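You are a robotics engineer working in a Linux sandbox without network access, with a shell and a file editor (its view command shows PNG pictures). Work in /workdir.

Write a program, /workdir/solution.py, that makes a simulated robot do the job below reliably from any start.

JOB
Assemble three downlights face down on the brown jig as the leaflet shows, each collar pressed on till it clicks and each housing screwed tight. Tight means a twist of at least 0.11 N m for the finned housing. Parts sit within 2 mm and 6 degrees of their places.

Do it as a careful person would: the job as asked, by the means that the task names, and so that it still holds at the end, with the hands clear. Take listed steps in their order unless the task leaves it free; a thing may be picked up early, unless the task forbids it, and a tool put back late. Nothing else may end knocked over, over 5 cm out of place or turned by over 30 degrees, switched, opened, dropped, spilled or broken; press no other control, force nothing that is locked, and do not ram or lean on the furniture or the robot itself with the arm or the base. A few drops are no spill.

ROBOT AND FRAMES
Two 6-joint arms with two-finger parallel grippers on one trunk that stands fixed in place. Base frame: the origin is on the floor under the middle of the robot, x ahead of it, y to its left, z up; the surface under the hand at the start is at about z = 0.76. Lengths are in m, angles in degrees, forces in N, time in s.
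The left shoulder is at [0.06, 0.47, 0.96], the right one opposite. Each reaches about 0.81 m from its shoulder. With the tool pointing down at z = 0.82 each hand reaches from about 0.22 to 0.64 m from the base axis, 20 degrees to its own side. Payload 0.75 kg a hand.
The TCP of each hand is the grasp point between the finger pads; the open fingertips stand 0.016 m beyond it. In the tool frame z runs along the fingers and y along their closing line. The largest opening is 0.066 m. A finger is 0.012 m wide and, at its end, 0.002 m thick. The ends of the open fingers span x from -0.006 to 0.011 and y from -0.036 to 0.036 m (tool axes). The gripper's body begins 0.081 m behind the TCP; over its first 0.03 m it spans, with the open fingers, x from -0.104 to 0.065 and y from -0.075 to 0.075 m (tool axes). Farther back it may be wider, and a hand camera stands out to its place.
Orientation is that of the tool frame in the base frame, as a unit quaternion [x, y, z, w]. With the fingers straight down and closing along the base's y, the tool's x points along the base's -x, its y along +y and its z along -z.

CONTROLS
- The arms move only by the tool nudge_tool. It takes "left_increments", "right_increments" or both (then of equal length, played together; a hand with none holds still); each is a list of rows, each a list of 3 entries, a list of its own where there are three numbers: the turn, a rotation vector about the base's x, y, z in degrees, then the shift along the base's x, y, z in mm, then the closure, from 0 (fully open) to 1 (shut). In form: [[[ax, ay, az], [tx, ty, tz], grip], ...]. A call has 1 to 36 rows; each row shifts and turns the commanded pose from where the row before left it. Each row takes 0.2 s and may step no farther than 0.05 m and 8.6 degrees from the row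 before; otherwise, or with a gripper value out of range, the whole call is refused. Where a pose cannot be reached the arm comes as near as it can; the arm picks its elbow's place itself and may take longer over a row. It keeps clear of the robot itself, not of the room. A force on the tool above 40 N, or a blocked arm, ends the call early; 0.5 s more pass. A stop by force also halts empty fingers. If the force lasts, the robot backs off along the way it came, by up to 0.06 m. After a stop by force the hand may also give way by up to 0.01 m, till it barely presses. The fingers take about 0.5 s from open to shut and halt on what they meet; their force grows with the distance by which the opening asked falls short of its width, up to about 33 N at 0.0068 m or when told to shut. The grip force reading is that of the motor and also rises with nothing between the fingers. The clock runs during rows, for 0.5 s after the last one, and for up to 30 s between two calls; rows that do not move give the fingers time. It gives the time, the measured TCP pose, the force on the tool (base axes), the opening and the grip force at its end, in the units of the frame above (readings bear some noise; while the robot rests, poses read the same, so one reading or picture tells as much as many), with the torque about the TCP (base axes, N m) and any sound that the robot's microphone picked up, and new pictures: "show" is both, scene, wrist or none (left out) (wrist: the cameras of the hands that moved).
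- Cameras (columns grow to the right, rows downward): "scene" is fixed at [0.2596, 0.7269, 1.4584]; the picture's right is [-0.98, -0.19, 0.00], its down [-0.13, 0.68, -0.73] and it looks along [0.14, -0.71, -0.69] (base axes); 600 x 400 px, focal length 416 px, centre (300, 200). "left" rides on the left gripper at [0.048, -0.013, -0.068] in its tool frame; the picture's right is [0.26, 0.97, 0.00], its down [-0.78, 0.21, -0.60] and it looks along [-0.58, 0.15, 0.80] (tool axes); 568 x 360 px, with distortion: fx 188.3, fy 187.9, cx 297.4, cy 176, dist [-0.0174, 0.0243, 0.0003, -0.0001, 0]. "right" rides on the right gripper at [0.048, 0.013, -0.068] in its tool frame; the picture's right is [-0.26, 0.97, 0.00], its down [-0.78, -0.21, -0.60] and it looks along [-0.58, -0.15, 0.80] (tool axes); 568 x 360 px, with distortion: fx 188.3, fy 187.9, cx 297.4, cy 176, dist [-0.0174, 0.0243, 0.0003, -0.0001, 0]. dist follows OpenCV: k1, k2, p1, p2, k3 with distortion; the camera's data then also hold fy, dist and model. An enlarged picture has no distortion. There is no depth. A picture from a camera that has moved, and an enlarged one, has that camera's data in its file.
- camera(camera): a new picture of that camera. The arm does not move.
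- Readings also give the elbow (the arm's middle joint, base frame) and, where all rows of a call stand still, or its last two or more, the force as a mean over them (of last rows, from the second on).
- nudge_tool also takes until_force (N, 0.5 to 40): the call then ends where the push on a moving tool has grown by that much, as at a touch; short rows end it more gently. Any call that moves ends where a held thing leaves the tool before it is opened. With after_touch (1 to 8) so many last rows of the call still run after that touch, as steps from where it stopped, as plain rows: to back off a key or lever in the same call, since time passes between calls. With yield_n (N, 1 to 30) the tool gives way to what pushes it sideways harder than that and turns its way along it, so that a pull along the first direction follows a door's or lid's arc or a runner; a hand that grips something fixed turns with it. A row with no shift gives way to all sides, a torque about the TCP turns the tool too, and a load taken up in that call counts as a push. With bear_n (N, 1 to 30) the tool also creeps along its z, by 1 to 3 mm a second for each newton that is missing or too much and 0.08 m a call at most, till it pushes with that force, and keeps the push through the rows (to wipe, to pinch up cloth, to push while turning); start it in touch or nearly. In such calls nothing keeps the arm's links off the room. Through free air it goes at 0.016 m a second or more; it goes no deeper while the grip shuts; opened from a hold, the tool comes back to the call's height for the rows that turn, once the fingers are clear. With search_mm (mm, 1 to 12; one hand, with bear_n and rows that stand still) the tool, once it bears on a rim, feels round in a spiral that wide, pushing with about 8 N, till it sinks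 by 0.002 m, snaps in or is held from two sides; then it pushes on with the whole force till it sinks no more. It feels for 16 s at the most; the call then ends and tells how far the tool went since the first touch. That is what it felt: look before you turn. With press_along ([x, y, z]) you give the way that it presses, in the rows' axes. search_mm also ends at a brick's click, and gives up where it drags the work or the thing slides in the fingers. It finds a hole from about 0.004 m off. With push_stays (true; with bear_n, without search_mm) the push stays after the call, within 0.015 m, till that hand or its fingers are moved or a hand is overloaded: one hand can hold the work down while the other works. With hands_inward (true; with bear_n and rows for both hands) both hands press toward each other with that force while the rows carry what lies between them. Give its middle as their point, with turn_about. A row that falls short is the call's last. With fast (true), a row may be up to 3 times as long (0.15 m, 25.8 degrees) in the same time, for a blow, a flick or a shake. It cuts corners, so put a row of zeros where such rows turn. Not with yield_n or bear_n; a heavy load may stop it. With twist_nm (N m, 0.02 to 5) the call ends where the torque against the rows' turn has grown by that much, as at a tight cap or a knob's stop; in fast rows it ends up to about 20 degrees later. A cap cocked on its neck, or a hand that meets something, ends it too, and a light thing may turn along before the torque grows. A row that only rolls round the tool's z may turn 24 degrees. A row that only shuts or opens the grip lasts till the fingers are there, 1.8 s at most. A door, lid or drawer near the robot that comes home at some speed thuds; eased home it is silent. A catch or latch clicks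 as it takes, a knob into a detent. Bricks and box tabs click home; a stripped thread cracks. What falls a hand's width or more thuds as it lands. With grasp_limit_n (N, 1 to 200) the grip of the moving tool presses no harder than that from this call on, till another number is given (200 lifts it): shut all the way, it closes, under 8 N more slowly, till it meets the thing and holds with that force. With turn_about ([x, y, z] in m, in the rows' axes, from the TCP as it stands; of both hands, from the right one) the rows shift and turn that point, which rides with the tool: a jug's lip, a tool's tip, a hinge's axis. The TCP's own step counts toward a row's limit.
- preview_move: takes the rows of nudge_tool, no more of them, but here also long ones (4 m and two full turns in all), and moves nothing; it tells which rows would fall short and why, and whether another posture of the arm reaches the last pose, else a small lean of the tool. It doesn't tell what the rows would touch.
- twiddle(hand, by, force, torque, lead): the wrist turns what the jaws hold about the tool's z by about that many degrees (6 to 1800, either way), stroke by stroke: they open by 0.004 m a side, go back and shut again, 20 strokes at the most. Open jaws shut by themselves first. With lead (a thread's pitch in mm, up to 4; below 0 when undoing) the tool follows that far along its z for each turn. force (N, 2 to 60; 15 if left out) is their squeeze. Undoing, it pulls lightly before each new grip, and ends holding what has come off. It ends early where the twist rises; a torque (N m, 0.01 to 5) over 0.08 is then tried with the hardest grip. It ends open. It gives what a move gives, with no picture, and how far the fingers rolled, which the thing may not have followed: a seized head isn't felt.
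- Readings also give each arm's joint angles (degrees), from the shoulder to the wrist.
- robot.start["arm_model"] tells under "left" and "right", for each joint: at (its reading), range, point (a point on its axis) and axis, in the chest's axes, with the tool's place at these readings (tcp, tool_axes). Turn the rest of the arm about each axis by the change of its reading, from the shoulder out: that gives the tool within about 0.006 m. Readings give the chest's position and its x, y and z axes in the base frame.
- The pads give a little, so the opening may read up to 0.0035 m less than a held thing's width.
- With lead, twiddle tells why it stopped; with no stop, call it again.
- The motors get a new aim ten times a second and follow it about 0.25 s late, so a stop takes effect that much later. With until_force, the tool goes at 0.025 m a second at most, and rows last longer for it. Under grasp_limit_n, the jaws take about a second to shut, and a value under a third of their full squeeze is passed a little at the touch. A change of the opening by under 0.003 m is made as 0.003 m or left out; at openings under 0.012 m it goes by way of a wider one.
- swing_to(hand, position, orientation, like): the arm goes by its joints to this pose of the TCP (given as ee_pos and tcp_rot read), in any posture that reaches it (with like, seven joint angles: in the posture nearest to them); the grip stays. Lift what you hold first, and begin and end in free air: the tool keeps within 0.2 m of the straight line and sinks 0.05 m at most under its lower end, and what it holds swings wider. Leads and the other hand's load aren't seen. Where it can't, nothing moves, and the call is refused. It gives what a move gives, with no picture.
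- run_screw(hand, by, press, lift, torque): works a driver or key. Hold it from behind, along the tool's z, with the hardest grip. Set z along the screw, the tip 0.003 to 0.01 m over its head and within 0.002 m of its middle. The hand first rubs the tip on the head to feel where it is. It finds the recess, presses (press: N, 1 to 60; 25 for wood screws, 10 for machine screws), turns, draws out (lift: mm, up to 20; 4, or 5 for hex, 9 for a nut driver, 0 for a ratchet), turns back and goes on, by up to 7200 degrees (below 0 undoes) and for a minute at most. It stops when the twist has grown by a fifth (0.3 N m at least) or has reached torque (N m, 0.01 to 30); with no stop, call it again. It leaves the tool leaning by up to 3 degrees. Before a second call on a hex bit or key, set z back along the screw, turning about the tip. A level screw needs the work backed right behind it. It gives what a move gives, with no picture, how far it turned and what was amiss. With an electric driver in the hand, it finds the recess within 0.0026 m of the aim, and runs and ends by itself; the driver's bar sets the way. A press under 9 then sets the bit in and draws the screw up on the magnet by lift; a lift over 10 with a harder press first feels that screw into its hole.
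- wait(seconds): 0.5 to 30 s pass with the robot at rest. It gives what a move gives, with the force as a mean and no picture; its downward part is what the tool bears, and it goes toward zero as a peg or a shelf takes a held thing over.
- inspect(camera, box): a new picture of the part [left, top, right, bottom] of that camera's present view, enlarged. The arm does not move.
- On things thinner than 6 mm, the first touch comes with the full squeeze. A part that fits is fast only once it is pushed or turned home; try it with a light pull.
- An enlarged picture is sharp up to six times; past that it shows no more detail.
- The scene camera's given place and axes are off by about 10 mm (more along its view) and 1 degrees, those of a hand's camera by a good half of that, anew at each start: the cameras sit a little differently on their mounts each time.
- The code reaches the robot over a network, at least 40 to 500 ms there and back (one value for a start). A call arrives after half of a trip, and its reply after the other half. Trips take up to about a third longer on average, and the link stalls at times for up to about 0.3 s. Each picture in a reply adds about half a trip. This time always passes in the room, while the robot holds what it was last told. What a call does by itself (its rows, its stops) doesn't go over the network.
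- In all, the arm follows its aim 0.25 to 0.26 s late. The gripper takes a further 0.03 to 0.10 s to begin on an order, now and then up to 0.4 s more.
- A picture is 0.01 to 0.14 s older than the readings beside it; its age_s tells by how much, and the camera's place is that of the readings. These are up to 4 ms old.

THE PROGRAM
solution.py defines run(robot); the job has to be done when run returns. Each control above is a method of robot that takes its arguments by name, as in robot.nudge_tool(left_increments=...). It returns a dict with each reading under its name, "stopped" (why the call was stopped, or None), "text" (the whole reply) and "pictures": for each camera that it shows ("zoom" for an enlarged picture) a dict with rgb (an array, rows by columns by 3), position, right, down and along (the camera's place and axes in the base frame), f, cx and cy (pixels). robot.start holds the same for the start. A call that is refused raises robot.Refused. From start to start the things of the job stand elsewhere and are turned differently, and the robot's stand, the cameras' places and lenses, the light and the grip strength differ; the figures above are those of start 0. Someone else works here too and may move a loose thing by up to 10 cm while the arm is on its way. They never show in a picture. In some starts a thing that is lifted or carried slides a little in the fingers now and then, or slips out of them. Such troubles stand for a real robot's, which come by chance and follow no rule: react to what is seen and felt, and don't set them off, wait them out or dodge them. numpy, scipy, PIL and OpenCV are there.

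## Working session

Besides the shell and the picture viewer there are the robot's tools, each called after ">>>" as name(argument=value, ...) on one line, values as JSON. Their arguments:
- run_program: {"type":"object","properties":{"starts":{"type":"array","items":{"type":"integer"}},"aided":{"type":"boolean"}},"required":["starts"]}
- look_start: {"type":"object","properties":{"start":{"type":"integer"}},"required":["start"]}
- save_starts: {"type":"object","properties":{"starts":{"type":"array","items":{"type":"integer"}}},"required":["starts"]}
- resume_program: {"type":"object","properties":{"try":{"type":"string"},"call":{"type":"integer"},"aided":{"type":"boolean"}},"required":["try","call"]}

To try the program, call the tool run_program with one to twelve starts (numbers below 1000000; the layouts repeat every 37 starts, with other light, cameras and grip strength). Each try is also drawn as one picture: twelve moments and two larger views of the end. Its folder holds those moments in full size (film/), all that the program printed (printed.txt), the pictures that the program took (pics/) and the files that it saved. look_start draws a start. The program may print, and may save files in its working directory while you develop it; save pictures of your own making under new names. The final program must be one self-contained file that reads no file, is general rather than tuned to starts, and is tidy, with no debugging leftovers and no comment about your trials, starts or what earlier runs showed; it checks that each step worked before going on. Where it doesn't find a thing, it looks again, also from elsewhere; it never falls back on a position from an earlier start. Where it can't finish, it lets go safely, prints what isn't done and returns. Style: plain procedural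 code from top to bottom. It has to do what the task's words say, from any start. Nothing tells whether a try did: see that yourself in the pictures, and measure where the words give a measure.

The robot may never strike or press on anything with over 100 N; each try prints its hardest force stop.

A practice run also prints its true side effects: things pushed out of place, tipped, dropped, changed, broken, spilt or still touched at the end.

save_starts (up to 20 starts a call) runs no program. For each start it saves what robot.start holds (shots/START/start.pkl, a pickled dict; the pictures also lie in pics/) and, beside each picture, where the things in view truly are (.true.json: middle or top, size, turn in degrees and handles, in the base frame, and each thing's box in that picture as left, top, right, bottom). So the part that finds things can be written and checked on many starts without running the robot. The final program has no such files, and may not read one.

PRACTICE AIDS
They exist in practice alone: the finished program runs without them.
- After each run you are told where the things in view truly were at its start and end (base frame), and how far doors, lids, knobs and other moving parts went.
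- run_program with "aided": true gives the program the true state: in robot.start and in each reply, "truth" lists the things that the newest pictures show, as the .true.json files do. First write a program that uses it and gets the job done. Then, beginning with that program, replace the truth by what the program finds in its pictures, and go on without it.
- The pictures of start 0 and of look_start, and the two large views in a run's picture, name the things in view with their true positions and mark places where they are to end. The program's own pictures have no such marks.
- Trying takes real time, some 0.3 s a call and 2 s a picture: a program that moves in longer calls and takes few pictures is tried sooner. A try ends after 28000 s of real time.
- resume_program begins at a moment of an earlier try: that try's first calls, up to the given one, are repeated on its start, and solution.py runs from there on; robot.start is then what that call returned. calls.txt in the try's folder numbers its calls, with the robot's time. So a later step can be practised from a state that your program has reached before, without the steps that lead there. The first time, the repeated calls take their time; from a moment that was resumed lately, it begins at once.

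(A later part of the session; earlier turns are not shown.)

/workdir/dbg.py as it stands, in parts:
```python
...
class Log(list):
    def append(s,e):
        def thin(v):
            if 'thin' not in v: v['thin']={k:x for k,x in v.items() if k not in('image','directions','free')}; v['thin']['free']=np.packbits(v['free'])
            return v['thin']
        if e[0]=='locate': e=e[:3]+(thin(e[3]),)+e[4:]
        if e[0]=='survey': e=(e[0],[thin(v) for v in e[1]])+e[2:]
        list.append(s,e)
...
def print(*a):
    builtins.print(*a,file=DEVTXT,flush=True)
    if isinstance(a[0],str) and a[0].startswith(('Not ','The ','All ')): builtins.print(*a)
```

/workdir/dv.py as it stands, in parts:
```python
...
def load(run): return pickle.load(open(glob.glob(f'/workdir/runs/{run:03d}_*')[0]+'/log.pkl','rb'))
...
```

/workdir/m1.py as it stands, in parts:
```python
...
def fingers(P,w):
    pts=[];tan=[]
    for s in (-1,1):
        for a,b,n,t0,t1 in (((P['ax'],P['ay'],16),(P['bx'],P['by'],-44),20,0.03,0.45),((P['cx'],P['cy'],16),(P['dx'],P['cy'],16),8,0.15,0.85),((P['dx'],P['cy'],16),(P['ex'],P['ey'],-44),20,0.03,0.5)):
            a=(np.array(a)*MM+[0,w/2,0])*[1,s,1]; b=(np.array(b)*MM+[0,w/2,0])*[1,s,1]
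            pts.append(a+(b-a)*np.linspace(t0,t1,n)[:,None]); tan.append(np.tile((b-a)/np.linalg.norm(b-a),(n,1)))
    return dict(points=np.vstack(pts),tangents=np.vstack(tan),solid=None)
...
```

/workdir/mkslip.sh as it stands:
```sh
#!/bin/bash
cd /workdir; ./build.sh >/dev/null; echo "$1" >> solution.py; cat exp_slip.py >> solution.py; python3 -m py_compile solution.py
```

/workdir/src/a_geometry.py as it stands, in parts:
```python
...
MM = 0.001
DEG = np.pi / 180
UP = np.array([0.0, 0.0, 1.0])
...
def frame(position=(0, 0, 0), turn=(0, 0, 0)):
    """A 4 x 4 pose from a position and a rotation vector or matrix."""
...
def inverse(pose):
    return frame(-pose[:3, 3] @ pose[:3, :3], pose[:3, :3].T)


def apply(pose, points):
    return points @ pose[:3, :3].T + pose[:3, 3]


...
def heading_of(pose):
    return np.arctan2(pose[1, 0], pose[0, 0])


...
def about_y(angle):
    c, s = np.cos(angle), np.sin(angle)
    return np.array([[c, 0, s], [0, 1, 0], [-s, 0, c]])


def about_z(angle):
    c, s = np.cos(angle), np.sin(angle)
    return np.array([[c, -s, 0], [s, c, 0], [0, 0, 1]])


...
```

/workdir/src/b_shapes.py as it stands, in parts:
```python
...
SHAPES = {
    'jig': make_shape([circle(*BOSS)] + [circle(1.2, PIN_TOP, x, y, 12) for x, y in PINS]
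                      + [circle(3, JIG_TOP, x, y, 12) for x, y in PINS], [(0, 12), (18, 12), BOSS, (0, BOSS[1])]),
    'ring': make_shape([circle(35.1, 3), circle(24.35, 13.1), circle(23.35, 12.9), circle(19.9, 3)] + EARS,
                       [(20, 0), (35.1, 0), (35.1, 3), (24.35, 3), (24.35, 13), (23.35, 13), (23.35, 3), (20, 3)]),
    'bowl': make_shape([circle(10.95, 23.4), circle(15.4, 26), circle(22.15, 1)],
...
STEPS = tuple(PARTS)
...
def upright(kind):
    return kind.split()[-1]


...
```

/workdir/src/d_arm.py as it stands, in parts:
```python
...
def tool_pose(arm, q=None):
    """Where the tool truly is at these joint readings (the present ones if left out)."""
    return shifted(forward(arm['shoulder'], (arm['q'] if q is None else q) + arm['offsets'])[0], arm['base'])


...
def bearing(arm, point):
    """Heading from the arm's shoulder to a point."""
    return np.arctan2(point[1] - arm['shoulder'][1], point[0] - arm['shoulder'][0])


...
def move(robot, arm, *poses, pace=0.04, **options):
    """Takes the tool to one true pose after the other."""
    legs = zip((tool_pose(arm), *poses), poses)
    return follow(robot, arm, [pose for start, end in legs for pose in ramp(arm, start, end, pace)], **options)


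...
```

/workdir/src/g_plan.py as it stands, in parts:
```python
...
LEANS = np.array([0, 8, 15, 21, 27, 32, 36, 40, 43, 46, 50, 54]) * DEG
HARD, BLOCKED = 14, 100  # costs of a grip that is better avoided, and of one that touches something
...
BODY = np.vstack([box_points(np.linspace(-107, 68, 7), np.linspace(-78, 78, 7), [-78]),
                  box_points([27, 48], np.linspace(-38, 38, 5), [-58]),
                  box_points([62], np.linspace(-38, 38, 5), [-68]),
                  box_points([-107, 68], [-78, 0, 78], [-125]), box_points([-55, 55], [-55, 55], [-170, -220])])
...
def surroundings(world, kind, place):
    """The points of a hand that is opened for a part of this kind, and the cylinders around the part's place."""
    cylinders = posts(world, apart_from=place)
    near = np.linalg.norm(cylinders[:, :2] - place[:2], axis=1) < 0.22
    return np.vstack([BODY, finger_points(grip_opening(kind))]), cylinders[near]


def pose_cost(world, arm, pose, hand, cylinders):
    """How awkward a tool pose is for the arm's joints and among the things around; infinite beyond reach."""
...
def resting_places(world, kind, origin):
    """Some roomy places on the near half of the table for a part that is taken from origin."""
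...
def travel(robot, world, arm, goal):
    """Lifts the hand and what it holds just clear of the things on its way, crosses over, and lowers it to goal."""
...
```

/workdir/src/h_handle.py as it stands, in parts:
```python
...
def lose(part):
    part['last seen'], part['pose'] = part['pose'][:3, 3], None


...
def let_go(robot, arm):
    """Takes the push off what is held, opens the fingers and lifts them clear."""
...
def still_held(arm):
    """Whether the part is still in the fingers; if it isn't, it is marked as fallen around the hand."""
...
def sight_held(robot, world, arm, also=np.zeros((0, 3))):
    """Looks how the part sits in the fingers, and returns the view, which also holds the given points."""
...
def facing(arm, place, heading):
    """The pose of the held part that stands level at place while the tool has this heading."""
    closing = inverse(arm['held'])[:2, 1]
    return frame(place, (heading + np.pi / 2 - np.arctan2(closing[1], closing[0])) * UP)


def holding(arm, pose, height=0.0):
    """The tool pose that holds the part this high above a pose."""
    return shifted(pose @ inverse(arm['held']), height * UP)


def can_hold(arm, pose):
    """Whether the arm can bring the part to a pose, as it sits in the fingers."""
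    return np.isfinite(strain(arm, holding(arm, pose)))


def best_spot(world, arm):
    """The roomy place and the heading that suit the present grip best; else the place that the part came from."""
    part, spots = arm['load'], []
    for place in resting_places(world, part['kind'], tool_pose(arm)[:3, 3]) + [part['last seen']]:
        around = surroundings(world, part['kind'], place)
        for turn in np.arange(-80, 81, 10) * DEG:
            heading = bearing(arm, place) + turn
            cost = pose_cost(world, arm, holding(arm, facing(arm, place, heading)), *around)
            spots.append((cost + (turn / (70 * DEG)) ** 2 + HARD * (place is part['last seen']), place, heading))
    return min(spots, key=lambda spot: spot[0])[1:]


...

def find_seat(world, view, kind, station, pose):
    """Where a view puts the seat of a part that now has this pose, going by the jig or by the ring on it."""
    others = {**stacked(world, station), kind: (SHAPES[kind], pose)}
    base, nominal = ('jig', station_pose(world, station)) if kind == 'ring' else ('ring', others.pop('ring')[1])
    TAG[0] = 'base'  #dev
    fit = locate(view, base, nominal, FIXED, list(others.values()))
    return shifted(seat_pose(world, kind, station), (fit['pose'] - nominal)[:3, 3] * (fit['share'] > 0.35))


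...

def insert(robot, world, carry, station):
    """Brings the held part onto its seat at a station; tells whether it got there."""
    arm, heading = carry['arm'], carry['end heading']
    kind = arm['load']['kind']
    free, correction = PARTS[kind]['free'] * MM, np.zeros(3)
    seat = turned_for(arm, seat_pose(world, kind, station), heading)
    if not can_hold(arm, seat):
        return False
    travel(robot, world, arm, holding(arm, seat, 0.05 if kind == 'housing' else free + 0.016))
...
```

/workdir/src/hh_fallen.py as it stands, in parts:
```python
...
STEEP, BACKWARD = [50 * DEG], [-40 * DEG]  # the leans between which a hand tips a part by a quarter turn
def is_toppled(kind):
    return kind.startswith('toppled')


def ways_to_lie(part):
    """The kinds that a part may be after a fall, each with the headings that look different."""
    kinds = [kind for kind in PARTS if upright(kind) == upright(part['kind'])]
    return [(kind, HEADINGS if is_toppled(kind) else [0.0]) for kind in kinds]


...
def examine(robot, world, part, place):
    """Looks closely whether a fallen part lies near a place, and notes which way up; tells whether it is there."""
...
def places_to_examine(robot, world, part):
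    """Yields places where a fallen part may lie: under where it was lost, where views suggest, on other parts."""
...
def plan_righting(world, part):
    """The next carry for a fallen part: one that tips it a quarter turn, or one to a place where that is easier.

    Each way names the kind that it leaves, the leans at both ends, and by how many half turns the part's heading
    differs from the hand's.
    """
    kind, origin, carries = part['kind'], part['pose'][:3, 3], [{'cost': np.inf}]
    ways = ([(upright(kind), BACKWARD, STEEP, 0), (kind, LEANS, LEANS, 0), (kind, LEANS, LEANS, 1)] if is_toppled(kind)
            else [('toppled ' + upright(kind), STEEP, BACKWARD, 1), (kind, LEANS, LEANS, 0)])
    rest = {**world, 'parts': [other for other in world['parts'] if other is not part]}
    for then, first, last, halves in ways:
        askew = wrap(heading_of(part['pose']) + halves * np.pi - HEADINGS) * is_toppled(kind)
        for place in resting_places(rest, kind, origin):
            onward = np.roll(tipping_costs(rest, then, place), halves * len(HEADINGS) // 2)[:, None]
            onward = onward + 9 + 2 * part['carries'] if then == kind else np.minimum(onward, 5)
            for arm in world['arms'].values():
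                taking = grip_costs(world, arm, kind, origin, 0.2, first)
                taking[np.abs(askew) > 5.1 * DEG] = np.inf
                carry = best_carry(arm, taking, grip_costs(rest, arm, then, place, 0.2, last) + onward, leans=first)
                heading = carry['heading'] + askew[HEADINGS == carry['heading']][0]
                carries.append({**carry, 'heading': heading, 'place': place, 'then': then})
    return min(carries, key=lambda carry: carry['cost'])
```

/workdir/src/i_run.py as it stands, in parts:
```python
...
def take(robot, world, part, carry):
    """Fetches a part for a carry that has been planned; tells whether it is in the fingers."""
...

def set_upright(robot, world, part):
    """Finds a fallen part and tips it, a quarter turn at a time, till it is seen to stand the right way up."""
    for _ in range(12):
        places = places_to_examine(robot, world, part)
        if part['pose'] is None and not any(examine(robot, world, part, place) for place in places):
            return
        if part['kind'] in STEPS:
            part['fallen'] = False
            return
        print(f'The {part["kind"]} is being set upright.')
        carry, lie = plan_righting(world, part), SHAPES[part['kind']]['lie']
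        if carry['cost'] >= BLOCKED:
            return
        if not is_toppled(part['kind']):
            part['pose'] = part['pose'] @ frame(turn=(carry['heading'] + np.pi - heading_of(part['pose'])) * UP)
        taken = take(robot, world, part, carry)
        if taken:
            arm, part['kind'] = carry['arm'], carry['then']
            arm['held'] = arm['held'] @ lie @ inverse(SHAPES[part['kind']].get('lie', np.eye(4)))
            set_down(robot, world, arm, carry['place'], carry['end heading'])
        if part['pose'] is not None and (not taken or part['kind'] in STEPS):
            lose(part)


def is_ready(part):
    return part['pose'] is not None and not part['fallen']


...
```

>>> run_program(starts=[2006,2007,2008,2009], aided=true)

```text
start 2006: the program ran to its end; ended at 1401 s after 725 calls; force stops 0; side effects: none; picture: runs/070_start2006/film.png
truly, at the start (base frame, m): trim ring middle [0.303, 0.252, 0.766], turned 151.0 degrees; small bowl middle [0.58, 0.166, 0.773], turned -121.0 degrees; spot lens middle [0.35, -0.158, 0.765], turned -90.0 degrees; led module middle [0.244, -0.317, 0.765], turned -109.0 degrees; trim ring middle [0.418, -0.009, 0.766], turned 21.0 degrees; small bowl middle [0.263, 0.139, 0.773], turned -94.0 degrees; led module middle [0.37, -0.274, 0.765], turned 12.0 degrees; trim ring middle [0.456, 0.305, 0.766], turned -156.0 degrees; small bowl middle [0.575, -0.041, 0.773], turned 16.0 degrees; spot lens middle [0.253, -0.087, 0.765], turned -138.0 degrees; led module middle [0.276, -0.658, 0.765], turned 138.0 degrees; small collar middle [0.305, -0.246, 0.771], turned -27.0 degrees; finned housing middle [0.388, -0.637, 0.791], turned -55.0 degrees; small collar middle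 [0.452, -0.45, 0.771], turned -65.0 degrees; finned housing middle [0.342, -0.457, 0.791], turned 131.0 degrees; small collar middle [0.599, -0.282, 0.771], turned -104.0 degrees
truly, at the end (base frame, m): trim ring middle [0.47, -0.11, 0.778], turned 91.0 degrees; small bowl middle [0.47, -0.11, 0.788], turned 167.0 degrees; trim ring middle [0.47, -0.34, 0.778], turned -91.0 degrees; small bowl middle [0.47, -0.225, 0.788], turned -148.0 degrees; led module middle [0.471, -0.225, 0.817], turned 8.0 degrees; trim ring middle [0.47, -0.226, 0.778], turned 89.0 degrees; spot lens middle [0.471, -0.11, 0.804], turned -160.0 degrees; small collar middle [0.47, -0.11, 0.805], turned -30.0 degrees; finned housing middle [0.47, -0.226, 0.806], turned -171.0 degrees; small collar middle [0.47, -0.225, 0.805], turned -39.0 degrees; finned housing middle [0.47, -0.11, 0.806], turned -8.0 degrees; finned housing middle [0.47, -0.34, 0.806], turned 2.0 degrees; wide downlight housing middle [0.659, 0.372, 0.777], turned -90.0 degrees; tape roll middle [0.65, 0.733, 0.786], turned -90.0 degrees
The test lets fall a lens in travel [ 235. -101.  780.] t=509.5 call=291 cpu=87
The lens has slipped out of the fingers.
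The fallen lens is looked for.
The verdict lens ready len(253,-89,0-10,t0) t=584.3 call=314 cpu=142
The test lets fall a collar in insert [ 452. -122.  812.] t=704.3 call=387 cpu=152
The test lets fall a led in travel [ 236. -332.  807.] t=836.0 call=475 cpu=162
The led has slipped out of the fingers.
The fallen led is looked for.
The verdict led ready mod(254,-319,0-9,t0) t=913.0 call=498 cpu=235
All three downlights are assembled.

start 2007: the program ran to its end; ended at 1725 s after 792 calls; force stops 0; side effects: none; picture: runs/070_start2007/film.png
truly, at the start (base frame, m): trim ring middle [0.283, 0.273, 0.766], turned 57.0 degrees; small bowl middle [0.313, 0.113, 0.773], turned -114.0 degrees; spot lens middle [0.297, 0.029, 0.765], turned 144.0 degrees; led module middle [0.544, -0.345, 0.765], turned 71.0 degrees; trim ring middle [0.4, 0.229, 0.766], turned -109.0 degrees; small bowl middle [0.506, 0.426, 0.773], turned 87.0 degrees; led module middle [0.254, -0.214, 0.765], turned 174.0 degrees; trim ring middle [0.513, 0.256, 0.766], turned -84.0 degrees; small bowl middle [0.358, 0.455, 0.773], turned 18.0 degrees; spot lens middle [0.319, -0.278, 0.765], turned -2.0 degrees; led module middle [0.337, -0.038, 0.765], turned 55.0 degrees; small collar middle [0.405, -0.251, 0.771], turned -84.0 degrees; finned housing middle [0.338, -0.152, 0.791], turned 51.0 degrees; small collar middle [0.567, -0.145, 0.771], turned -9.0 degrees; finned housing middle [0.593, -0.228, 0.791], turned -35.0 degrees; small collar middle [0.504, -0.263, 0.771], turned -15.0 degrees
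truly, at the end (base frame, m): trim ring middle [0.47, -0.025, 0.778], turned 90.0 degrees; small bowl middle [0.47, -0.14, 0.788], turned -146.0 degrees; spot lens middle [0.469, -0.14, 0.804], turned 114.0 degrees; led module middle [0.47, -0.025, 0.817], turned 110.0 degrees; trim ring middle [0.47, -0.141, 0.778], turned -89.0 degrees; small bowl middle [0.47, 0.09, 0.788], turned 57.0 degrees; trim ring middle [0.47, 0.09, 0.778], turned -90.0 degrees; small bowl middle [0.47, -0.025, 0.788], turned -77.0 degrees; led module middle [0.469, -0.14, 0.817], turned 33.0 degrees; small collar middle [0.47, -0.025, 0.805], turned -90.0 degrees; finned housing middle [0.47, -0.025, 0.806], turned -126.0 degrees; small collar middle [0.47, 0.09, 0.805], turned 69.0 degrees; finned housing middle [0.47, -0.141, 0.806], turned 166.0 degrees; small collar middle [0.47, -0.14, 0.805], turned -17.0 degrees; finned housing middle [0.47, 0.09, 0.806], turned 152.0 degrees; wide downlight housing middle [0.659, 0.572, 0.777], turned -90.0 degrees
The test lets fall a lens in travel [ 307. -284.  834.] t=494.9 call=263 cpu=82
The lens has slipped out of the fingers.
The fallen lens is looked for.
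The verdict lens ready len(318,-278,0-10,t0) t=576.3 call=286 cpu=145
The test lets fall a lens in travel [418.  60. 824.] t=643.5 call=318 cpu=150
The lens has slipped out of the fingers.
The fallen lens is looked for.
The verdict lens ready len(426,63,12-22,t0) t=732.1 call=342 cpu=212
The test lets fall a collar in travel [ 394. -256.  828.] t=836.8 call=395 cpu=222
The collar has slipped out of the fingers.
The verdict collar ready col(404,-252,0-23,t0) t=847.9 call=402 cpu=241
The test lets fall a collar in travel [249.  25. 780.] t=960.5 call=453 cpu=246
The collar has slipped out of the fingers.
The verdict collar ready col(260,32,0-23,t0) t=979.0 call=461 cpu=262
The housing has slipped out of the fingers.
The verdict housing ready  t=1388.5 call=651 cpu=299
All three downlights are assembled.

start 2008: the program ran to its end; ended at 1767 s after 851 calls; force stops 3, the hardest at 47 N; side effects: none; picture: runs/070_start2008/film.png
truly, at the start (base frame, m): trim ring middle [0.333, 0.337, 0.766], turned 169.0 degrees; small bowl middle [0.35, 0.528, 0.773], turned 28.0 degrees; led module middle [0.316, -0.082, 0.765], turned -71.0 degrees; trim ring middle [0.331, 0.217, 0.766], turned -145.0 degrees; small bowl middle [0.336, 0.448, 0.773], turned -8.0 degrees; spot lens middle [0.259, 0.101, 0.765], turned 125.0 degrees; led module middle [0.503, -0.117, 0.765], turned -6.0 degrees; trim ring middle [0.53, 0.308, 0.766], turned -71.0 degrees; small bowl middle [0.434, 0.425, 0.773], turned 152.0 degrees; spot lens middle [0.313, 0.068, 0.765], turned 137.0 degrees; led module middle [0.617, -0.003, 0.765], turned 145.0 degrees; small collar middle [0.537, -0.313, 0.771], turned -78.0 degrees; finned housing middle [0.404, -0.359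, 0.791], turned 105.0 degrees; small collar middle [0.38, -0.078, 0.771], turned -149.0 degrees; finned housing middle [0.358, -0.255, 0.791], turned -123.0 degrees; small collar middle [0.371, -0.013, 0.771], turned 10.0 degrees
truly, at the end (base frame, m): trim ring middle [0.47, 0.075, 0.778], turned 89.0 degrees; small bowl middle [0.47, 0.19, 0.788], turned -13.0 degrees; trim ring middle [0.47, -0.039, 0.778], turned -89.0 degrees; small bowl middle [0.47, -0.04, 0.788], turned -86.0 degrees; led module middle [0.47, 0.076, 0.817], turned -26.0 degrees; trim ring middle [0.47, 0.19, 0.778], turned -89.0 degrees; small bowl middle [0.47, 0.075, 0.788], turned 119.0 degrees; spot lens middle [0.47, -0.04, 0.804], turned 97.0 degrees; finned housing middle [0.47, 0.19, 0.806], turned -4.0 degrees; small collar middle [0.47, -0.04, 0.805], turned -115.0 degrees; finned housing middle [0.47, -0.039, 0.806], turned 68.0 degrees; small collar middle [0.47, 0.075, 0.805], turned 16.0 degrees; finned housing middle [0.47, 0.075, 0.806], turned 116.0 degrees
The lens is missing and is looked for.
The test lets fall a lens in travel [273. -49. 790.] t=547.0 call=309 cpu=79
The lens has slipped out of the fingers.
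The verdict lens ready len(260,-55,0-10,t0) t=557.6 call=316 cpu=91
The test lets fall a collar in travel [485. -56. 821.] t=667.8 call=370 cpu=104
The collar has slipped out of the fingers.
The upturned collar is being set upright.
The fallen collar is looked for.
The upturned collar is being set upright.
The toppled collar is being set upright.
The upturned collar is being set upright.
The toppled collar is being set upright.
The toppled collar is being set upright.
The verdict collar ready col(319,124,0-23,t0) t=997.8 call=485 cpu=246
The test lets fall a led in travel [353. -81. 806.] t=1145.0 call=563 cpu=261
The led has slipped out of the fingers.
The verdict led ready mod(339,-88,0-9,t0) t=1155.2 call=570 cpu=273
All three downlights are assembled.

start 2009: the program ran to its end; ended at 1600 s after 804 calls; force stops 0; side effects: none; picture: runs/070_start2009/film.png
truly, at the start (base frame, m): trim ring middle [0.298, 0.406, 0.766], turned 113.0 degrees; small bowl middle [0.243, 0.208, 0.773], turned -6.0 degrees; spot lens middle [0.3, 0.069, 0.765], turned 176.0 degrees; led module middle [0.3, -0.16, 0.765], turned 94.0 degrees; trim ring middle [0.408, 0.343, 0.766], turned 2.0 degrees; small bowl middle [0.428, 0.421, 0.773], turned 11.0 degrees; spot lens middle [0.287, 0.131, 0.765], turned 24.0 degrees; led module middle [0.308, 0.29, 0.765], turned 127.0 degrees; trim ring middle [0.52, 0.317, 0.766], turned -13.0 degrees; small bowl middle [0.53, 0.456, 0.773], turned 153.0 degrees; led module middle [0.389, -0.334, 0.765], turned -102.0 degrees; small collar middle [0.256, -0.371, 0.771], turned 133.0 degrees; finned housing middle [0.29, -0.286, 0.791], turned 130.0 degrees; small collar middle [0.632, -0.03, 0.771],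 turned -20.0 degrees; finned housing middle [0.392, -0.25, 0.791], turned 139.0 degrees; small collar middle [0.572, -0.156, 0.771], turned 82.0 degrees
truly, at the end (base frame, m): trim ring middle [0.47, -0.04, 0.778], turned 90.0 degrees; small bowl middle [0.47, -0.04, 0.788], turned -17.0 degrees; spot lens middle [0.47, 0.19, 0.804], turned -164.0 degrees; led module middle [0.47, -0.039, 0.817], turned 102.0 degrees; trim ring middle [0.47, 0.19, 0.778], turned -89.0 degrees; small bowl middle [0.47, 0.19, 0.788], turned -18.0 degrees; spot lens middle [0.47, 0.075, 0.804], turned 29.0 degrees; led module middle [0.471, 0.191, 0.817], turned 128.0 degrees; trim ring middle [0.47, 0.074, 0.778], turned -90.0 degrees; small bowl middle [0.47, 0.075, 0.788], turned 104.0 degrees; finned housing middle [0.47, 0.19, 0.806], turned -4.0 degrees; finned housing middle [0.47, 0.074, 0.806], turned 9.0 degrees; finned housing middle [0.47, -0.04, 0.806], turned 142.0 degrees; wide downlight housing middle [0.659, 0.672, 0.777], turned -90.0 degrees
The ring is missing and is looked for.
The test lets fall a collar in travel [384.  72. 803.] t=626.8 call=366 cpu=107
The collar has slipped out of the fingers.
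The fallen collar is looked for.
The verdict collar ready col(377,87,0-23,t0) t=705.1 call=389 cpu=181
The test lets fall a led in travel [273. -57. 805.] t=938.6 call=515 cpu=202
The led has slipped out of the fingers.
The fallen led is looked for.
The verdict led ready mod(272,-41,0-9,t0) t=1040.9 call=544 cpu=274
All three downlights are assembled.
```

```bash
cd /workdir; n=$(grep -n "lets fall a collar" runs/070_start2008/dev.txt | cut -d: -f1); sed -n "$n,+150p" runs/070_start2008/dev.txt | grep -v "examine\|^found" | cut -c1-170 | head -120
```

```text
The test lets fall a collar in travel [485. -56. 821.] t=667.8 call=370 cpu=104
The collar has slipped out of the fingers.
   lost at 0.0269 [ 0.48 -0.04  0.85] t=668.6 call=371 cpu=104
   POOR view collar 0.42
   POOR view collar 0.32
   way collar [0.42 0.32] [474.06 -43.85 794.07] 0 tilt 0 rin(470,-41,12-25,t0,y-89) bow(470,-40,15-41,t0) len(470,-40,38-49,t0)
   POOR view toppled collar 0.5
   POOR view toppled collar 0.27
   way toppled collar [0.5  0.27] [475.03 -43.03 793.56] 32 tilt 0 rin(470,-41,12-25,t0,y-89) bow(470,-40,15-41,t0) len(470,-40,38-49,t0)
   way upturned collar [0.65 0.54] [479.03 -40.29 788.44] 0 tilt 10 rin(470,-41,12-25,t0,y-89) bow(470,-40,15-41,t0) len(470,-40,38-49,t0)
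The upturned collar is being set upright.
upturned collar [ 0.48 -0.04  0.79] right 11.3 [80. 80. 50.] [ 0.27 -0.17  0.76] t=674.6 call=375 cpu=122
     fetch  upturned collar 0.24 [-0.66 -2.76 -1.29 -0.    0.09  0.67]
     fetch LOOSE upturned collar 0.32 [  5.04  -4.84  -6.48 -10.34 -13.94  -4.26]
   POOR view upturned collar 0.24
   POOR view collar 0.41
   POOR view collar 0.31
   way collar [0.41 0.31] [473.14 -42.48 794.23] 0 tilt 0 rin(470,-41,12-25,t0,y-89) bow(470,-40,15-41,t0) len(470,-40,38-49,t0)
   POOR view toppled collar 0.42
   POOR view toppled collar 0.3
   way toppled collar [0.42 0.3 ] [487.25 -28.68 793.66] 85 tilt 0 rin(470,-41,12-25,t0,y-89) bow(470,-40,15-41,t0) len(470,-40,38-49,t0)
   POOR view upturned collar 0.24
   way upturned collar [0.54 0.24] [474.15 -43.29 793.6 ] 1 tilt 0 rin(470,-41,12-25,t0,y-89) bow(470,-40,15-41,t0) len(470,-40,38-49,t0)
The fallen collar is looked for.
   lead 0.69 [ 480.7  -116.24  760.  ]
   lead 0.34 [433.56  35.07 772.  ]
   lead 0.33 [435.28 -77.92 772.  ]
   lead 0.32 [434.07  -2.11 760.  ]
   lead 0.31 [426.91  80.08 772.  ]
   way collar [0.79 0.69] [ 481.26 -115.22  770.93] 0 tilt 15 col(467,-119,-5-31,t162)
   POOR view toppled collar 0.49
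   way toppled collar [0.66 0.49] [ 485.35 -124.84  756.35] 109 tilt 29 col(467,-119,-5-31,t162)
   way upturned collar [0.78 0.7 ] [ 479.53 -109.45  759.74] 0 tilt 22 col(467,-119,-5-31,t162)
The upturned collar is being set upright.
upturned collar [ 0.48 -0.11  0.76] right 10.3 [100.  80.  50.] [ 0.27 -0.17  0.76] t=787.5 call=401 cpu=194
     fetch  upturned collar 0.5 [-1.1   0.49  0.91  0.04  0.1   2.21]
     fetch LOOSE upturned collar 0.66 [ 0.78 -0.49 -0.58 -7.69 -4.79  1.36]
     fetch  upturned collar 0.68 [ 0.05  1.   -0.68 -0.17 -0.09 -1.25]
   width 0.0365 [ 3.03  0.69  1.43  0.3  -0.39 -0.27]
   STOPPED stopped in row 8 (right hand): the force on the tool passed its limit at 41 N (the readings are from after the stop); the commanded pose is now the measured on
     held  toppled collar 0.77 [ 0.59  1.91 -0.89 -1.42  0.44  0.88]
   STOPPED stopped in row 14 (right hand): the force on the tool passed its limit at 47 N (the readings are from after the stop); the commanded pose is now the measured o
   STOPPED stopped in row 18 (right hand): the force on the tool passed its limit at 40 N (the readings are from after the stop); the commanded pose is now the measured o
   set down [17.61  3.76 44.18]
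The toppled collar is being set upright.
toppled collar [ 0.29 -0.17  0.76] right 16.7 [ 85. 140.   8.] [ 0.27 -0.05  0.76] t=837.4 call=419 cpu=199
     fetch  toppled collar 0.24 [ 0.75  2.78  0.19  0.1  -0.   -0.01]
     fetch LOOSE toppled collar 0.31 [-7.63  6.12  3.15 17.56 10.55 -1.68]
   POOR view toppled collar 0.24
   POOR view collar 0.55
   way collar [0.7  0.55] [ 289.4  -195.76  759.46] 0 tilt 0 col(276,-200,0-23,t180)
   POOR view toppled collar 0.49
   POOR view toppled collar 0.44
   way toppled collar [0.49 0.44] [ 287.46 -195.74  758.67] 49 tilt 0 col(276,-200,0-23,t180)
   way upturned collar [0.91 0.78] [ 289.38 -195.07  758.42] -1 tilt 0 col(276,-200,0-23,t180)
The upturned collar is being set upright.
upturned collar [ 0.29 -0.2   0.76] left 9.5 [-100.  -50.   50.] [0.27 0.21 0.76] t=857.8 call=428 cpu=218
     fetch  upturned collar 0.6 [ 0.05 -0.52  1.38  0.43  0.17 -0.45]
     fetch LOOSE upturned collar 0.63 [-0.13 -0.23  1.45  0.67  0.74 -4.53]
     fetch  upturned collar 0.61 [-0.03  0.93  0.9  -0.57 -0.07 -0.21]
     fetch LOOSE upturned collar 0.6 [ 1.7  -1.91 -1.92  1.5  -4.3   0.38]
   miss [ 0.44  0.38 -2.23]
   miss [-0.9   2.41 -5.09]
   miss [ 0.97 -1.59  1.44]
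   miss [-0.97  0.17 -1.85]
   width 0.0358 [-0.29  0.9  -1.04 -0.17  0.04 -0.03]
     held  toppled collar 0.63 [ 0.31 -0.05 -0.13  0.2   0.34 -1.39]
   set down [-1.56  2.57 -0.05]
The toppled collar is being set upright.
toppled collar [0.27 0.21 0.76] left 16.4 [ -51. -120.    0.] [0.33 0.19 0.76] t=926.2 call=451 cpu=225
     fetch  toppled collar 0.73 [-1.37  0.43 -0.39 -0.3  -0.26  1.24]
     fetch  toppled collar 0.73 [-0.04  0.16 -0.06 -0.02 -0.02  0.01]
   width 0.0362 [-0.02  0.66 -1.33  0.09 -0.02 -0.25]
     held  toppled collar 0.81 [ 0.2  -0.12 -0.81  0.04  0.13 -0.13]
   set down [ 0.37  0.51 -1.24]
The toppled collar is being set upright.
toppled collar [0.33 0.19 0.76] left 5.1 [ 61. -90. -40.] [0.33 0.13 0.76] t=953.0 call=465 cpu=230
     fetch  toppled collar 0.62 [ 0.74  2.   -0.11 -0.25  0.13 -0.09]
     fetch  toppled collar 0.66 [ 0.03  0.06  0.05 -0.07  0.04  0.02]
   width 0.0363 [ 0.23 -0.68  0.22 -0.21  0.06  0.25]
     held  collar 0.84 [ 0.   -1.07 -0.22 -0.2   0.34  0.  ]
   set down [-0.23 -0.77 -0.53]
   way collar [0.93 0.91] [332.15 128.11 758.75] 2 tilt 0 col(319,124,0-23,t0)
   POOR view toppled collar 0.35
   POOR view toppled collar 0.35
   way toppled collar [0.35 0.35] [330.27 133.52 759.64] -43 tilt 0 col(319,124,0-23,t0)
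   way upturned collar [0.61 0.54] [331.59 129.37 752.81] 8 tilt 3 col(319,124,0-23,t0)
The verdict collar ready col(319,124,0-23,t0) t=997.8 call=485 cpu=246
collar [0.33 0.13 0.76] left 0.0 [-50. -30.   0.] None t=997.8 call=485 cpu=247
     fetch  collar 0.93 [ 0.27  0.13  0.38 -0.02 -0.06 -0.01]
     fetch  collar 0.92 [ 0.04 -0.22  0.06 -0.02 -0.07 -0.01]
   width 0.0371 [-0.38  0.24 -0.58 -0.04 -0.02  0.02]
     held  collar 0.94 [-0.19  0.01  0.52 -1.09  0.47  0.01]
     base  ring 0.8 [ 0.44 -0.71 -0.04  0.03 -0.03 -0.04]
     held  collar 0.96 [-0.03  0.    0.01 -0.    0.03 -0.  ]
     base  ring 0.8 [ 0.4  -0.61  0.04  0.03 -0.08 -0.08]
```

```bash
cd /workdir; grep -n "STOPPED" runs/070_start2008/dev.txt | grep -v "twist\|torque" | cut -c1-420; sed -n '405,420p' runs/070_start2008/calls.txt | cut -c1-260; ls runs/070_start2008 runs/070_start2008/film; cat dbg.py | head -70
```

```text
302:   STOPPED stopped in row 8 (right hand): the force on the tool passed its limit at 41 N (the readings are from after the stop); the commanded pose is now the measured one
304:   STOPPED stopped in row 14 (right hand): the force on the tool passed its limit at 47 N (the readings are from after the stop); the commanded pose is now the measured one
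305:   STOPPED stopped in row 18 (right hand): the force on the tool passed its limit at 40 N (the readings are from after the stop); the commanded pose is now the measured one
405 812.2 s nudge_tool
406 812.4 s inspect
407 814.4 s nudge_tool
408 815.5 s nudge_tool
409 821.0 s nudge_tool
410 823.1 s nudge_tool
411 824.0 s swing_to
412 824.1 s inspect
413 827.5 s nudge_tool
414 828.3 s swing_to
415 832.5 s nudge_tool
416 833.3 s swing_to
417 834.2 s swing_to
418 835.5 s nudge_tool
419 837.4 s nudge_tool
420 844.5 s nudge_tool
runs/070_start2008:
calls.txt
dev.txt
film
film.png
log.pkl
pics
printed.txt
solution.py

runs/070_start2008/film:
00_0s.png
01_39s.png
02_94s.png
03_169s.png
04_279s.png
05_391s.png
06_605s.png
07_881s.png
08_1090s.png
09_1278s.png
10_1575s.png
11_1767s.png

import pickle,time
class Log(list):
    def append(s,e):
        def thin(v):
            if 'thin' not in v: v['thin']={k:x for k,x in v.items() if k not in('image','directions','free')}; v['thin']['free']=np.packbits(v['free'])
            return v['thin']
        if e[0]=='locate': e=e[:3]+(thin(e[3]),)+e[4:]
        if e[0]=='survey': e=(e[0],[thin(v) for v in e[1]])+e[2:]
        list.append(s,e)
LOG=Log(); TAG=['']; WORLD=[]; LAST={}
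np.set_printoptions(precision=2,suppress=True,linewidth=200)
def slim(x,memo):
    if isinstance(x,dict):
        if id(x) not in memo:
            memo[id(x)]={}; memo[id(x)].update({k:slim(v,memo) for k,v in x.items() if k not in('image','directions','solid')})
        return memo[id(x)]
    if isinstance(x,(list,tuple)): return [slim(v,memo) for v in x]
    return x
def save(): pickle.dump(slim(list(LOG)+[('world',WORLD[0])],{}),open('log.pkl','wb'))
class Spy:
    def __init__(s,r): s.r=r; s.start=r.start; s.Refused=r.Refused; LAST['robot']=r; LAST['n']=0
    def __getattr__(s,n):
        def f(**k):
            r=getattr(s.r,n)(**k); LAST['n']+=1
            if 'clock' in r: LAST['clock']=r['clock']
            if n=='inspect' and 'truth' in r: LOG.append(('truth',r['truth']))
            if 'truth' in r: LAST['truth']=r['truth']
            for l in r.get('text','').split('\n'):
                if l.startswith('heard'): print('   HEARD',l)
            return r
        return f
def CLOCK(): return f"t={LAST.get('clock')} call={LAST['n']} cpu={time.process_time():.0f}"
def TRUTH(pose):
    if 'truth' not in LAST: return ''
    T=LAST['truth']; T=T['things'] if isinstance(T,dict) else T
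    b=np.mean([a['base'] for a in WORLD[0]['arms'].values()],0); p=pose[:3,3]-b
    return ' '.join(f"{t['name'].split()[-1][:3]}({t['centre'][0]*1e3:.0f},{t['centre'][1]*1e3:.0f},{t['foot_top_z'][0]*1e3-760:.0f}-{t['foot_top_z'][1]*1e3-760:.0f},t{t['tilt']}"+(f",y{t['yaw']:.0f})" if t['name'][0] in 'tf' else ')') for t in sorted(T,key=lambda t:t['centre'][2]) if np.hypot(t['centre'][0]-p[0],t['centre'][1]-p[1])<0.03)
DEVTXT=open('dev.txt','w'); import builtins
def print(*a):
    builtins.print(*a,file=DEVTXT,flush=True)
    if isinstance(a[0],str) and a[0].startswith(('Not ','The ','All ')): builtins.print(*a)
```

```bash
cd /workdir; cat > z1.py <<'E'
import pickle,numpy as np,sys
sys.path.insert(0,'.')
exec(''.join(open(f'src/{f}').read() for f in ['a_geometry.py','b_shapes.py','c_vision.py','d_arm.py','e_calibration.py','f_survey.py','g_plan.py']))
np.set_printoptions(precision=1,suppress=True,linewidth=200)
L=pickle.load(open('runs/070_start2008/log.pkl','rb'))
W=L[-1][1]
F=[e for e in L if e[0]=='follow']
for i,e in enumerate(F):
    if e[5] and e[6] and 'collar' in e[6]:
        arm=W['arms'][-1 if e[1]=='right' else 1]
        print(e[1],e[6],e[7],len(e[2]))
        for q in list(e[2][::2])+[e[4]]:
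            p=tool_pose(arm,q); b=apply(p,BODY)
            print('  ',q/DEG,(p[:3,3]-arm['base'])/MM,'body min z',round(b[:,2].min()/MM), (b[b[:,2].argmin()]-arm['base'])/MM)
E
python3 z1.py; ls runs/070_start2008/pics | awk -F_ '$1>=400 && $1<=424'
```

```text
right collar travel 16
   [17.7 50.8 74.3  0.9 49.2  0.3] [ 546.  -312.8  780.1] body min z 833 [ 480.9 -296.2  831. ]
   [17.7 49.6 74.1  0.9 50.6  0.3] [ 546.  -312.8  791. ] body min z 844 [ 480.9 -296.2  841.9]
   [18.9 49.3 73.7  0.9 51.2  0.2] [ 543.5 -301.9  795.3] body min z 848 [ 478.  -286.8  846.2]
   [25.  49.6 70.7  1.  53.8 -0.2] [ 530.7 -247.7  805.8] body min z 858 [ 499.5 -307.3  856.6]
   [30.8 51.  65.7  1.1 57.3 -0.6] [ 517.6 -193.7  816.3] body min z 869 [ 493.  -256.4  867.1]
   [36.3 53.7 58.5  1.1 61.8 -1. ] [ 504.4 -140.   826.8] body min z 879 [ 486.2 -205.   877.5]
   [41.3 58.  48.2  1.2 67.8 -1.4] [491.  -86.6 837.4] body min z 890 [ 479.  -153.1  887.9]
   [45.  63.3 36.4  1.2 74.2 -1.6] [480.2 -44.1 845.8] body min z 898 [ 473.  -111.3  896.3]
   [45.5 63.8 35.2  1.4 75.2 -2. ] [476.9 -39.6 846.9] body min z 899 [ 470.8 -106.7  897.6]
right toppled collar travel 10
   [ 63.1  55.5  57.7 -15.2 120.  -14.5] [ 272.2 -156.1  892.4] body min z 854 [217.3 -18.3 852.4]
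   [ 63.1  57.3  58.3 -14.8 117.7 -13.7] [ 272.1 -156.   873.3] body min z 835 [217.3 -18.1 833.4]
   [ 63.1  60.   58.7 -14.4 114.6 -12.7] [ 272.  -155.8  846. ] body min z 808 [217.2 -17.7 806.3]
   [ 63.1  63.   58.6 -14.1 111.7 -11.9] [ 271.8 -155.6  818.7] body min z 781 [217.2 -17.4 779.2]
   [ 63.1  65.6  58.1 -13.9 109.6 -11.3] [ 271.7 -155.4  796.9] body min z 759 [217.2 -17.2 757.5]
   [ 62.   60.7  57.7 -14.3 113.4 -15.4] [ 280.9 -154.4  840.5] body min z 805 [377.5 -40.8 803.3]
right toppled collar set_down 27
   [ 62.   60.4  58.  -14.3 113.2 -15.4] [ 280.6 -155.3  841. ] body min z 806 [377.2 -41.7 803.7]
   [ 62.   60.7  58.2 -14.2 112.7 -15. ] [ 279.9 -155.5  837.1] body min z 802 [376.7 -42.  800.1]
   [ 62.2  61.2  58.6 -14.1 112.  -14.5] [ 278.9 -155.7  831.5] body min z 797 [376.  -42.4 794.8]
   [ 62.3  61.6  58.8 -14.  111.3 -14. ] [ 277.9 -156.   825.9] body min z 791 [375.3 -42.8 789.6]
   [ 62.4  62.1  59.1 -14.  110.5 -13.5] [ 276.8 -156.3  820.4] body min z 786 [374.5 -43.3 784.3]
   [ 62.5  62.6  59.3 -13.9 109.8 -13. ] [ 275.8 -156.5  814.8] body min z 781 [373.8 -43.7 779.1]
   [ 62.6  63.1  59.5 -13.8 109.1 -12.5] [ 274.8 -156.8  809.2] body min z 776 [373.1 -44.1 773.8]
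   [ 62.7  63.6  59.7 -13.7 108.5 -12.1] [ 273.8 -157.1  803.7] body min z 770 [218.6 -18.1 768.2]
   [ 62.8  64.1  59.9 -13.7 107.8 -11.6] [ 272.8 -157.3  798.1] body min z 764 [218.  -18.3 762.3]
   [ 62.9  64.7  60.  -13.6 107.1 -11.1] [ 271.7 -157.6  792.5] body min z 758 [217.3 -18.5 756.5]
   [ 63.   65.1  60.1 -13.6 106.6 -10.7] [ 270.9 -157.8  788.1] body min z 754 [216.7 -18.6 751.8]
   [ 63.   65.3  60.1 -13.6 106.4 -10.7] [ 270.8 -157.8  786.5] body min z 752 [216.7 -18.6 750.2]
   [ 63.   65.9  59.9 -13.5 106.  -10.6] [ 270.8 -157.8  781.5] body min z 747 [216.7 -18.6 745.2]
   [ 63.   66.2  59.8 -13.5 105.8 -10.5] [ 270.8 -157.8  779.5] body min z 745 [216.7 -18.6 743.2]
   [ 61.1  60.4  58.7 -13.8 110.6 -17.3] [ 286.1 -155.7  832.4] body min z 800 [380.4 -39.3 797.8]
right toppled collar set_down 33
   [ 61.1  60.4  58.7 -13.8 110.6 -17.3] [ 286.1 -155.7  832.4] body min z 800 [380.4 -39.3 797.8]
   [ 61.2  60.7  58.8 -13.8 110.3 -17. ] [ 285.4 -155.8  829.8] body min z 797 [379.9 -39.6 795.2]
   [ 61.3  61.   58.9 -13.8 109.9 -16.5] [ 284.4 -155.9  826. ] body min z 793 [379.3 -40.1 791.4]
   [ 61.5  61.4  59.1 -13.7 109.6 -16.1] [ 283.4 -156.1  822.2] body min z 789 [378.6 -40.5 787.7]
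   [ 61.6  61.8  59.2 -13.7 109.2 -15.6] [ 282.3 -156.2  818.4] body min z 786 [377.9 -40.9 783.9]
   [ 61.7  62.2  59.3 -13.7 108.8 -15.1] [ 281.3 -156.4  814.7] body min z 782 [377.3 -41.4 780.2]
   [ 61.8  62.6  59.4 -13.7 108.5 -14.7] [ 280.3 -156.5  810.9] body min z 778 [376.6 -41.8 776.4]
   [ 62.   63.   59.5 -13.7 108.1 -14.2] [ 279.3 -156.7  807.1] body min z 774 [375.9 -42.2 772.7]
   [ 62.1  63.4  59.6 -13.6 107.8 -13.8] [ 278.3 -156.8  803.4] body min z 771 [375.3 -42.7 768.9]
   [ 62.2  63.8  59.6 -13.6 107.5 -13.3] [ 277.3 -156.9  799.6] body min z 767 [374.6 -43.1 765.2]
   [ 62.3  64.3  59.7 -13.6 107.1 -12.9] [ 276.3 -157.1  795.8] body min z 763 [373.9 -43.5 761.5]
   [ 62.5  64.7  59.7 -13.6 106.8 -12.4] [ 275.3 -157.2  792.1] body min z 760 [373.3 -43.9 757.8]
   [ 62.6  65.2  59.7 -13.6 106.5 -12. ] [ 274.3 -157.4  788.3] body min z 756 [372.6 -44.3 754. ]
   [ 62.7  65.6  59.7 -13.5 106.2 -11.5] [ 273.3 -157.5  784.5] body min z 752 [218.2 -18.3 749.8]
   [ 62.9  66.1  59.7 -13.5 105.9 -11.1] [ 272.2 -157.6  780.8] body min z 747 [217.5 -18.5 745.4]
   [ 63.   66.5  59.7 -13.5 105.6 -10.6] [ 271.2 -157.8  777. ] body min z 743 [216.9 -18.6 741. ]
   [ 63.   66.7  59.7 -13.5 105.5 -10.4] [ 270.8 -157.8  775.5] body min z 741 [216.7 -18.6 739.2]
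   [ 60.6  60.5  59.  -13.4 108.9 -18.2] [ 289.5 -155.6  826.6] body min z 796 [383.2 -38.2 794.2]
406_zoom.json
406_zoom.png
408_zoom.json
408_zoom.png
416_zoom.json
416_zoom.png
419_zoom.json
419_zoom.png
422_zoom.json
422_zoom.png
424_zoom.json
424_zoom.png
```

```bash
cd /workdir; cp -r src old/src_070; python3 - <<'E'
import re
p='src/h_handle.py'; s=open(p).read()
a=s.index('def best_spot'); b=s.index('def find_seat')
s=s[:a]+'''def resting_pose(world, arm, place, heading):
    """Cost and pose of the held part at a place: level, or tipped as far as the hand needs to stay clear."""
    kind, level, options = arm['load']['kind'], facing(arm, place, heading), []
    around = surroundings(world, kind, place)
    for tip in np.arange(-18, 19, 6) * DEG:
        turn = about_z(heading) @ about_y(tip) @ about_z(-heading)
        pose = frame(place + SHAPES[kind]['radius'] * abs(np.sin(tip)) * UP, turn @ level[:3, :3])
        options.append((pose_cost(world, arm, holding(arm, pose), *around) + HARD * abs(tip) / (4 * DEG), pose))
    return min(options, key=lambda option: option[0])


def best_spot(world, arm):
    """The roomy place and the heading that suit the present grip best; else the place that the part came from."""
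    part, spots = arm['load'], []
    for place in resting_places(world, part['kind'], tool_pose(arm)[:3, 3]) + [part['last seen']]:
        for turn in np.arange(-80, 81, 10) * DEG:
            heading = bearing(arm, place) + turn
            cost = resting_pose(world, arm, place, heading)[0]
            spots.append((cost + (turn / (70 * DEG)) ** 2 + HARD * (place is part['last seen']), place, heading))
    return min(spots, key=lambda spot: spot[0])[1:]


def set_down(robot, world, arm, place, heading):
    """Puts the held part down at a place, or at a better one if that doesn't suit how it sits in the fingers."""
    part = arm['load']

    def above(height):
        return holding(arm, resting_pose(world, arm, place, heading)[1], height)

    if resting_pose(world, arm, place, heading)[0] >= BLOCKED:
        place, heading = best_spot(world, arm)
    travel(robot, world, arm, above(0.014))
    if still_held(arm):
        sight_held(robot, world, arm)
        move(robot, arm, above(0.006), above(-0.002), pace=0.003)
    if still_held(arm) and tool_pose(arm)[2, 3] > above(0.002)[2, 3]:
        move(robot, arm, above(-0.006), pace=0.002)
    if still_held(arm):
        print('   set down', (tool_pose(arm) @ arm['held'])[:3, 3] / MM - place / MM, 'tipped', round(np.arccos((tool_pose(arm) @ arm['held'])[2, 2].clip(-1, 1)) / DEG))  #dev
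        let_go(robot, arm)
        part['pose'][2, 3] = place[2]


'''+s[b:]
# can_hold belongs with insert now
c=s[s.index('def can_hold'):s.index('def resting_pose')]
s=s.replace(c,'').replace('def insert(',c+'def insert(')
open(p,'w').write(s)

p='src/hh_fallen.py'; s=open(p).read()
old=s[s.index("    ways = ([(upright(kind), BACKWARD"):s.index("    rest = {**world, 'parts'")]
new='''    ways = [(kind, LEANS, LEANS, 0)]
    if is_toppled(kind):
        ways += [(kind, LEANS, LEANS, 1), (upright(kind), BACKWARD, STEEP, 0)]
    elif is_upturned(kind):
        ways += [('toppled ' + upright(kind), STEEP, BACKWARD, 1)]
'''
s=s.replace(old,new)
s=s.replace('''def ways_to_lie''','''def is_upturned(kind):
    return kind.startswith('upturned')


def lie_of(kind):
    """The pose that the upright part has in the frame of this kind."""
    return SHAPES[kind].get('lie', np.eye(4))


def ways_to_lie''')
s=s.replace('''one that tips it a quarter turn, or one to a place where that is easier.''','''one that tips it a quarter turn, or one to a better place.''')
open(p,'w').write(s)

p='src/i_run.py'; s=open(p).read()
old=s[s.index('def set_upright'):s.index('def is_ready')]
new='''def set_upright(robot, world, part):
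    """Finds a fallen part and tips it, a quarter turn at a time, till it is seen to stand level and right way up."""
    for _ in range(12):
        places = places_to_examine(robot, world, part)
        if part['pose'] is None and not any(examine(robot, world, part, place) for place in places):
            return
        kind = part['kind']
        if kind in STEPS and part['pose'][2, 2] > np.cos(9 * DEG):
            part['fallen'] = False
            return
        print(f'The {kind} is being set upright.')
        carry = plan_righting(world, part)
        if carry['cost'] >= BLOCKED:
            return
        if is_upturned(kind):
            part['pose'] = part['pose'] @ frame(turn=(carry['heading'] + np.pi - heading_of(part['pose'])) * UP)
        taken = take(robot, world, part, carry)
        if taken:
            arm, part['kind'] = carry['arm'], carry['then']
            arm['held'] = arm['held'] @ lie_of(kind) @ inverse(lie_of(carry['then']))
            set_down(robot, world, arm, carry['place'], carry['end heading'])
        if part['pose'] is not None and (not taken or part['kind'] in STEPS):
            lose(part)


'''
s=s.replace(old,new)
open(p,'w').write(s)
E
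./mkslip.sh "SEED=1; KINDS=('lens','led','collar'); P_TRAVEL=0.3; P_INSERT=0.08"; grep -h "   way " runs/069_*/dev.txt runs/070_*/dev.txt | awk '{print}' | grep -v "toppled\|upturned" | cut -c1-150 | awk '{ if ($0 ~ /\[0\.[6-9]/) print }'
```

```text
   way ring [0.83 0.74] [ 506.09 -170.81  779.85] 1 tilt 14 rin(503,-179,7-46,t14,y-95)
   way ring [0.85 0.84] [572.88 250.86 759.86] 3 tilt 0 rin(572,243,0-13,t0,y-176)
   way ring [0.79 0.76] [314.21  70.24 758.74] 0 tilt 0 rin(313,62,0-13,t0,y76)
   way bowl [0.86 0.82] [310.92   2.55 758.28] 5 tilt 0 bow(310,-5,0-26,t0)
   way bowl [0.94 0.85] [275.94 283.34 760.11] 0 tilt 0 bow(273,280,0-26,t0)
   way bowl [0.84 0.8 ] [404.58 141.47 759.94] 0 tilt 0 bow(401,138,0-26,t0)
   way collar [0.94 0.93] [ 255.43 -290.72  759.67] 0 tilt 0 col(253,-294,0-23,t0)
   way collar [0.93 0.85] [ 579.2  -148.41  759.79] 0 tilt 0 col(576,-152,0-23,t0)
   way led [0.78 0.75] [310.79  21.46 759.77] 0 tilt 0 mod(308,18,0-9,t0)
   way housing [0.97 0.96] [473.07  -5.17 778.09] 3 tilt 0 rin(470,-9,12-25,t0,y-91) bow(470,-10,15-41,t0) col(470,-10,34-57,t0) hou(470,-9,19-81,t0,y
   way bowl [0.96 0.89] [386.1  -76.33 764.1 ] 0 tilt 14 len(381,-66,0-10,t0) bow(395,-74,-2-37,t14)
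   way ring [0.67 0.55] [419.44 -68.95 762.98] 0 tilt 0 rin(407,-84,-3-25,t8,y35)
   way bowl [0.82 0.75] [532.47  54.83 775.16] 0 tilt 0 rin(521,40,12-25,t0,y-90) bow(520,40,15-41,t0)
   way bowl [0.89 0.81] [483.84 -46.43 772.39] 0 tilt 6 bow(470,-61,10-43,t6)
   way lens [0.85 0.83] [ 475.73 -167.14  772.01] 0 tilt 0 len(464,-181,12-22,t0)
   way collar [0.9 0.9] [ 630.51 -273.41  760.12] 0 tilt 0 col(618,-288,0-23,t0)
   way collar [0.88 0.81] [322.33 -66.41 758.06] 0 tilt 0 col(310,-80,0-23,t0)
   way housing [0.97 0.95] [ 316.94 -276.01  759.95] -13 tilt 0 hou(305,-290,0-62,t0,y-35)
   way lens [0.89 0.87] [ 234.67 -101.34  760.36] 0 tilt 0 len(253,-89,0-10,t0)
   way led [0.86 0.83] [ 236.8  -331.73  759.54] 0 tilt 0 mod(254,-319,0-9,t0)
   way lens [0.92 0.89] [ 306.35 -282.92  759.68] 0 tilt 0 len(318,-278,0-10,t0)
   way lens [0.87 0.86] [415.09  58.31 771.93] 0 tilt 1 len(426,63,12-22,t0)
   way collar [0.92 0.71] [ 393.13 -257.26  759.8 ] 0 tilt 0 col(404,-252,0-23,t0)
   way collar [0.95 0.89] [248.79  27.27 761.06] 0 tilt 0 col(260,32,0-23,t0)
   way housing [0.97 0.96] [247.18  -5.09 761.71] 9 tilt 0 
   way lens [0.86 0.77] [273.38 -49.53 760.92] 0 tilt 0 len(260,-55,0-10,t0)
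   way collar [0.79 0.69] [ 481.26 -115.22  770.93] 0 tilt 15 col(467,-119,-5-31,t162)
   way collar [0.7  0.55] [ 289.4  -195.76  759.46] 0 tilt 0 col(276,-200,0-23,t180)
   way collar [0.93 0.91] [332.15 128.11 758.75] 2 tilt 0 col(319,124,0-23,t0)
   way led [0.94 0.86] [352.36 -83.12 760.08] 0 tilt 0 mod(339,-88,0-9,t0)
   way collar [0.92 0.9 ] [379.2   70.79 758.64] 0 tilt 0 col(377,87,0-23,t0)
   way led [0.87 0.65] [273.75 -57.1  758.3 ] 3 tilt 0 mod(272,-41,0-9,t0)
```

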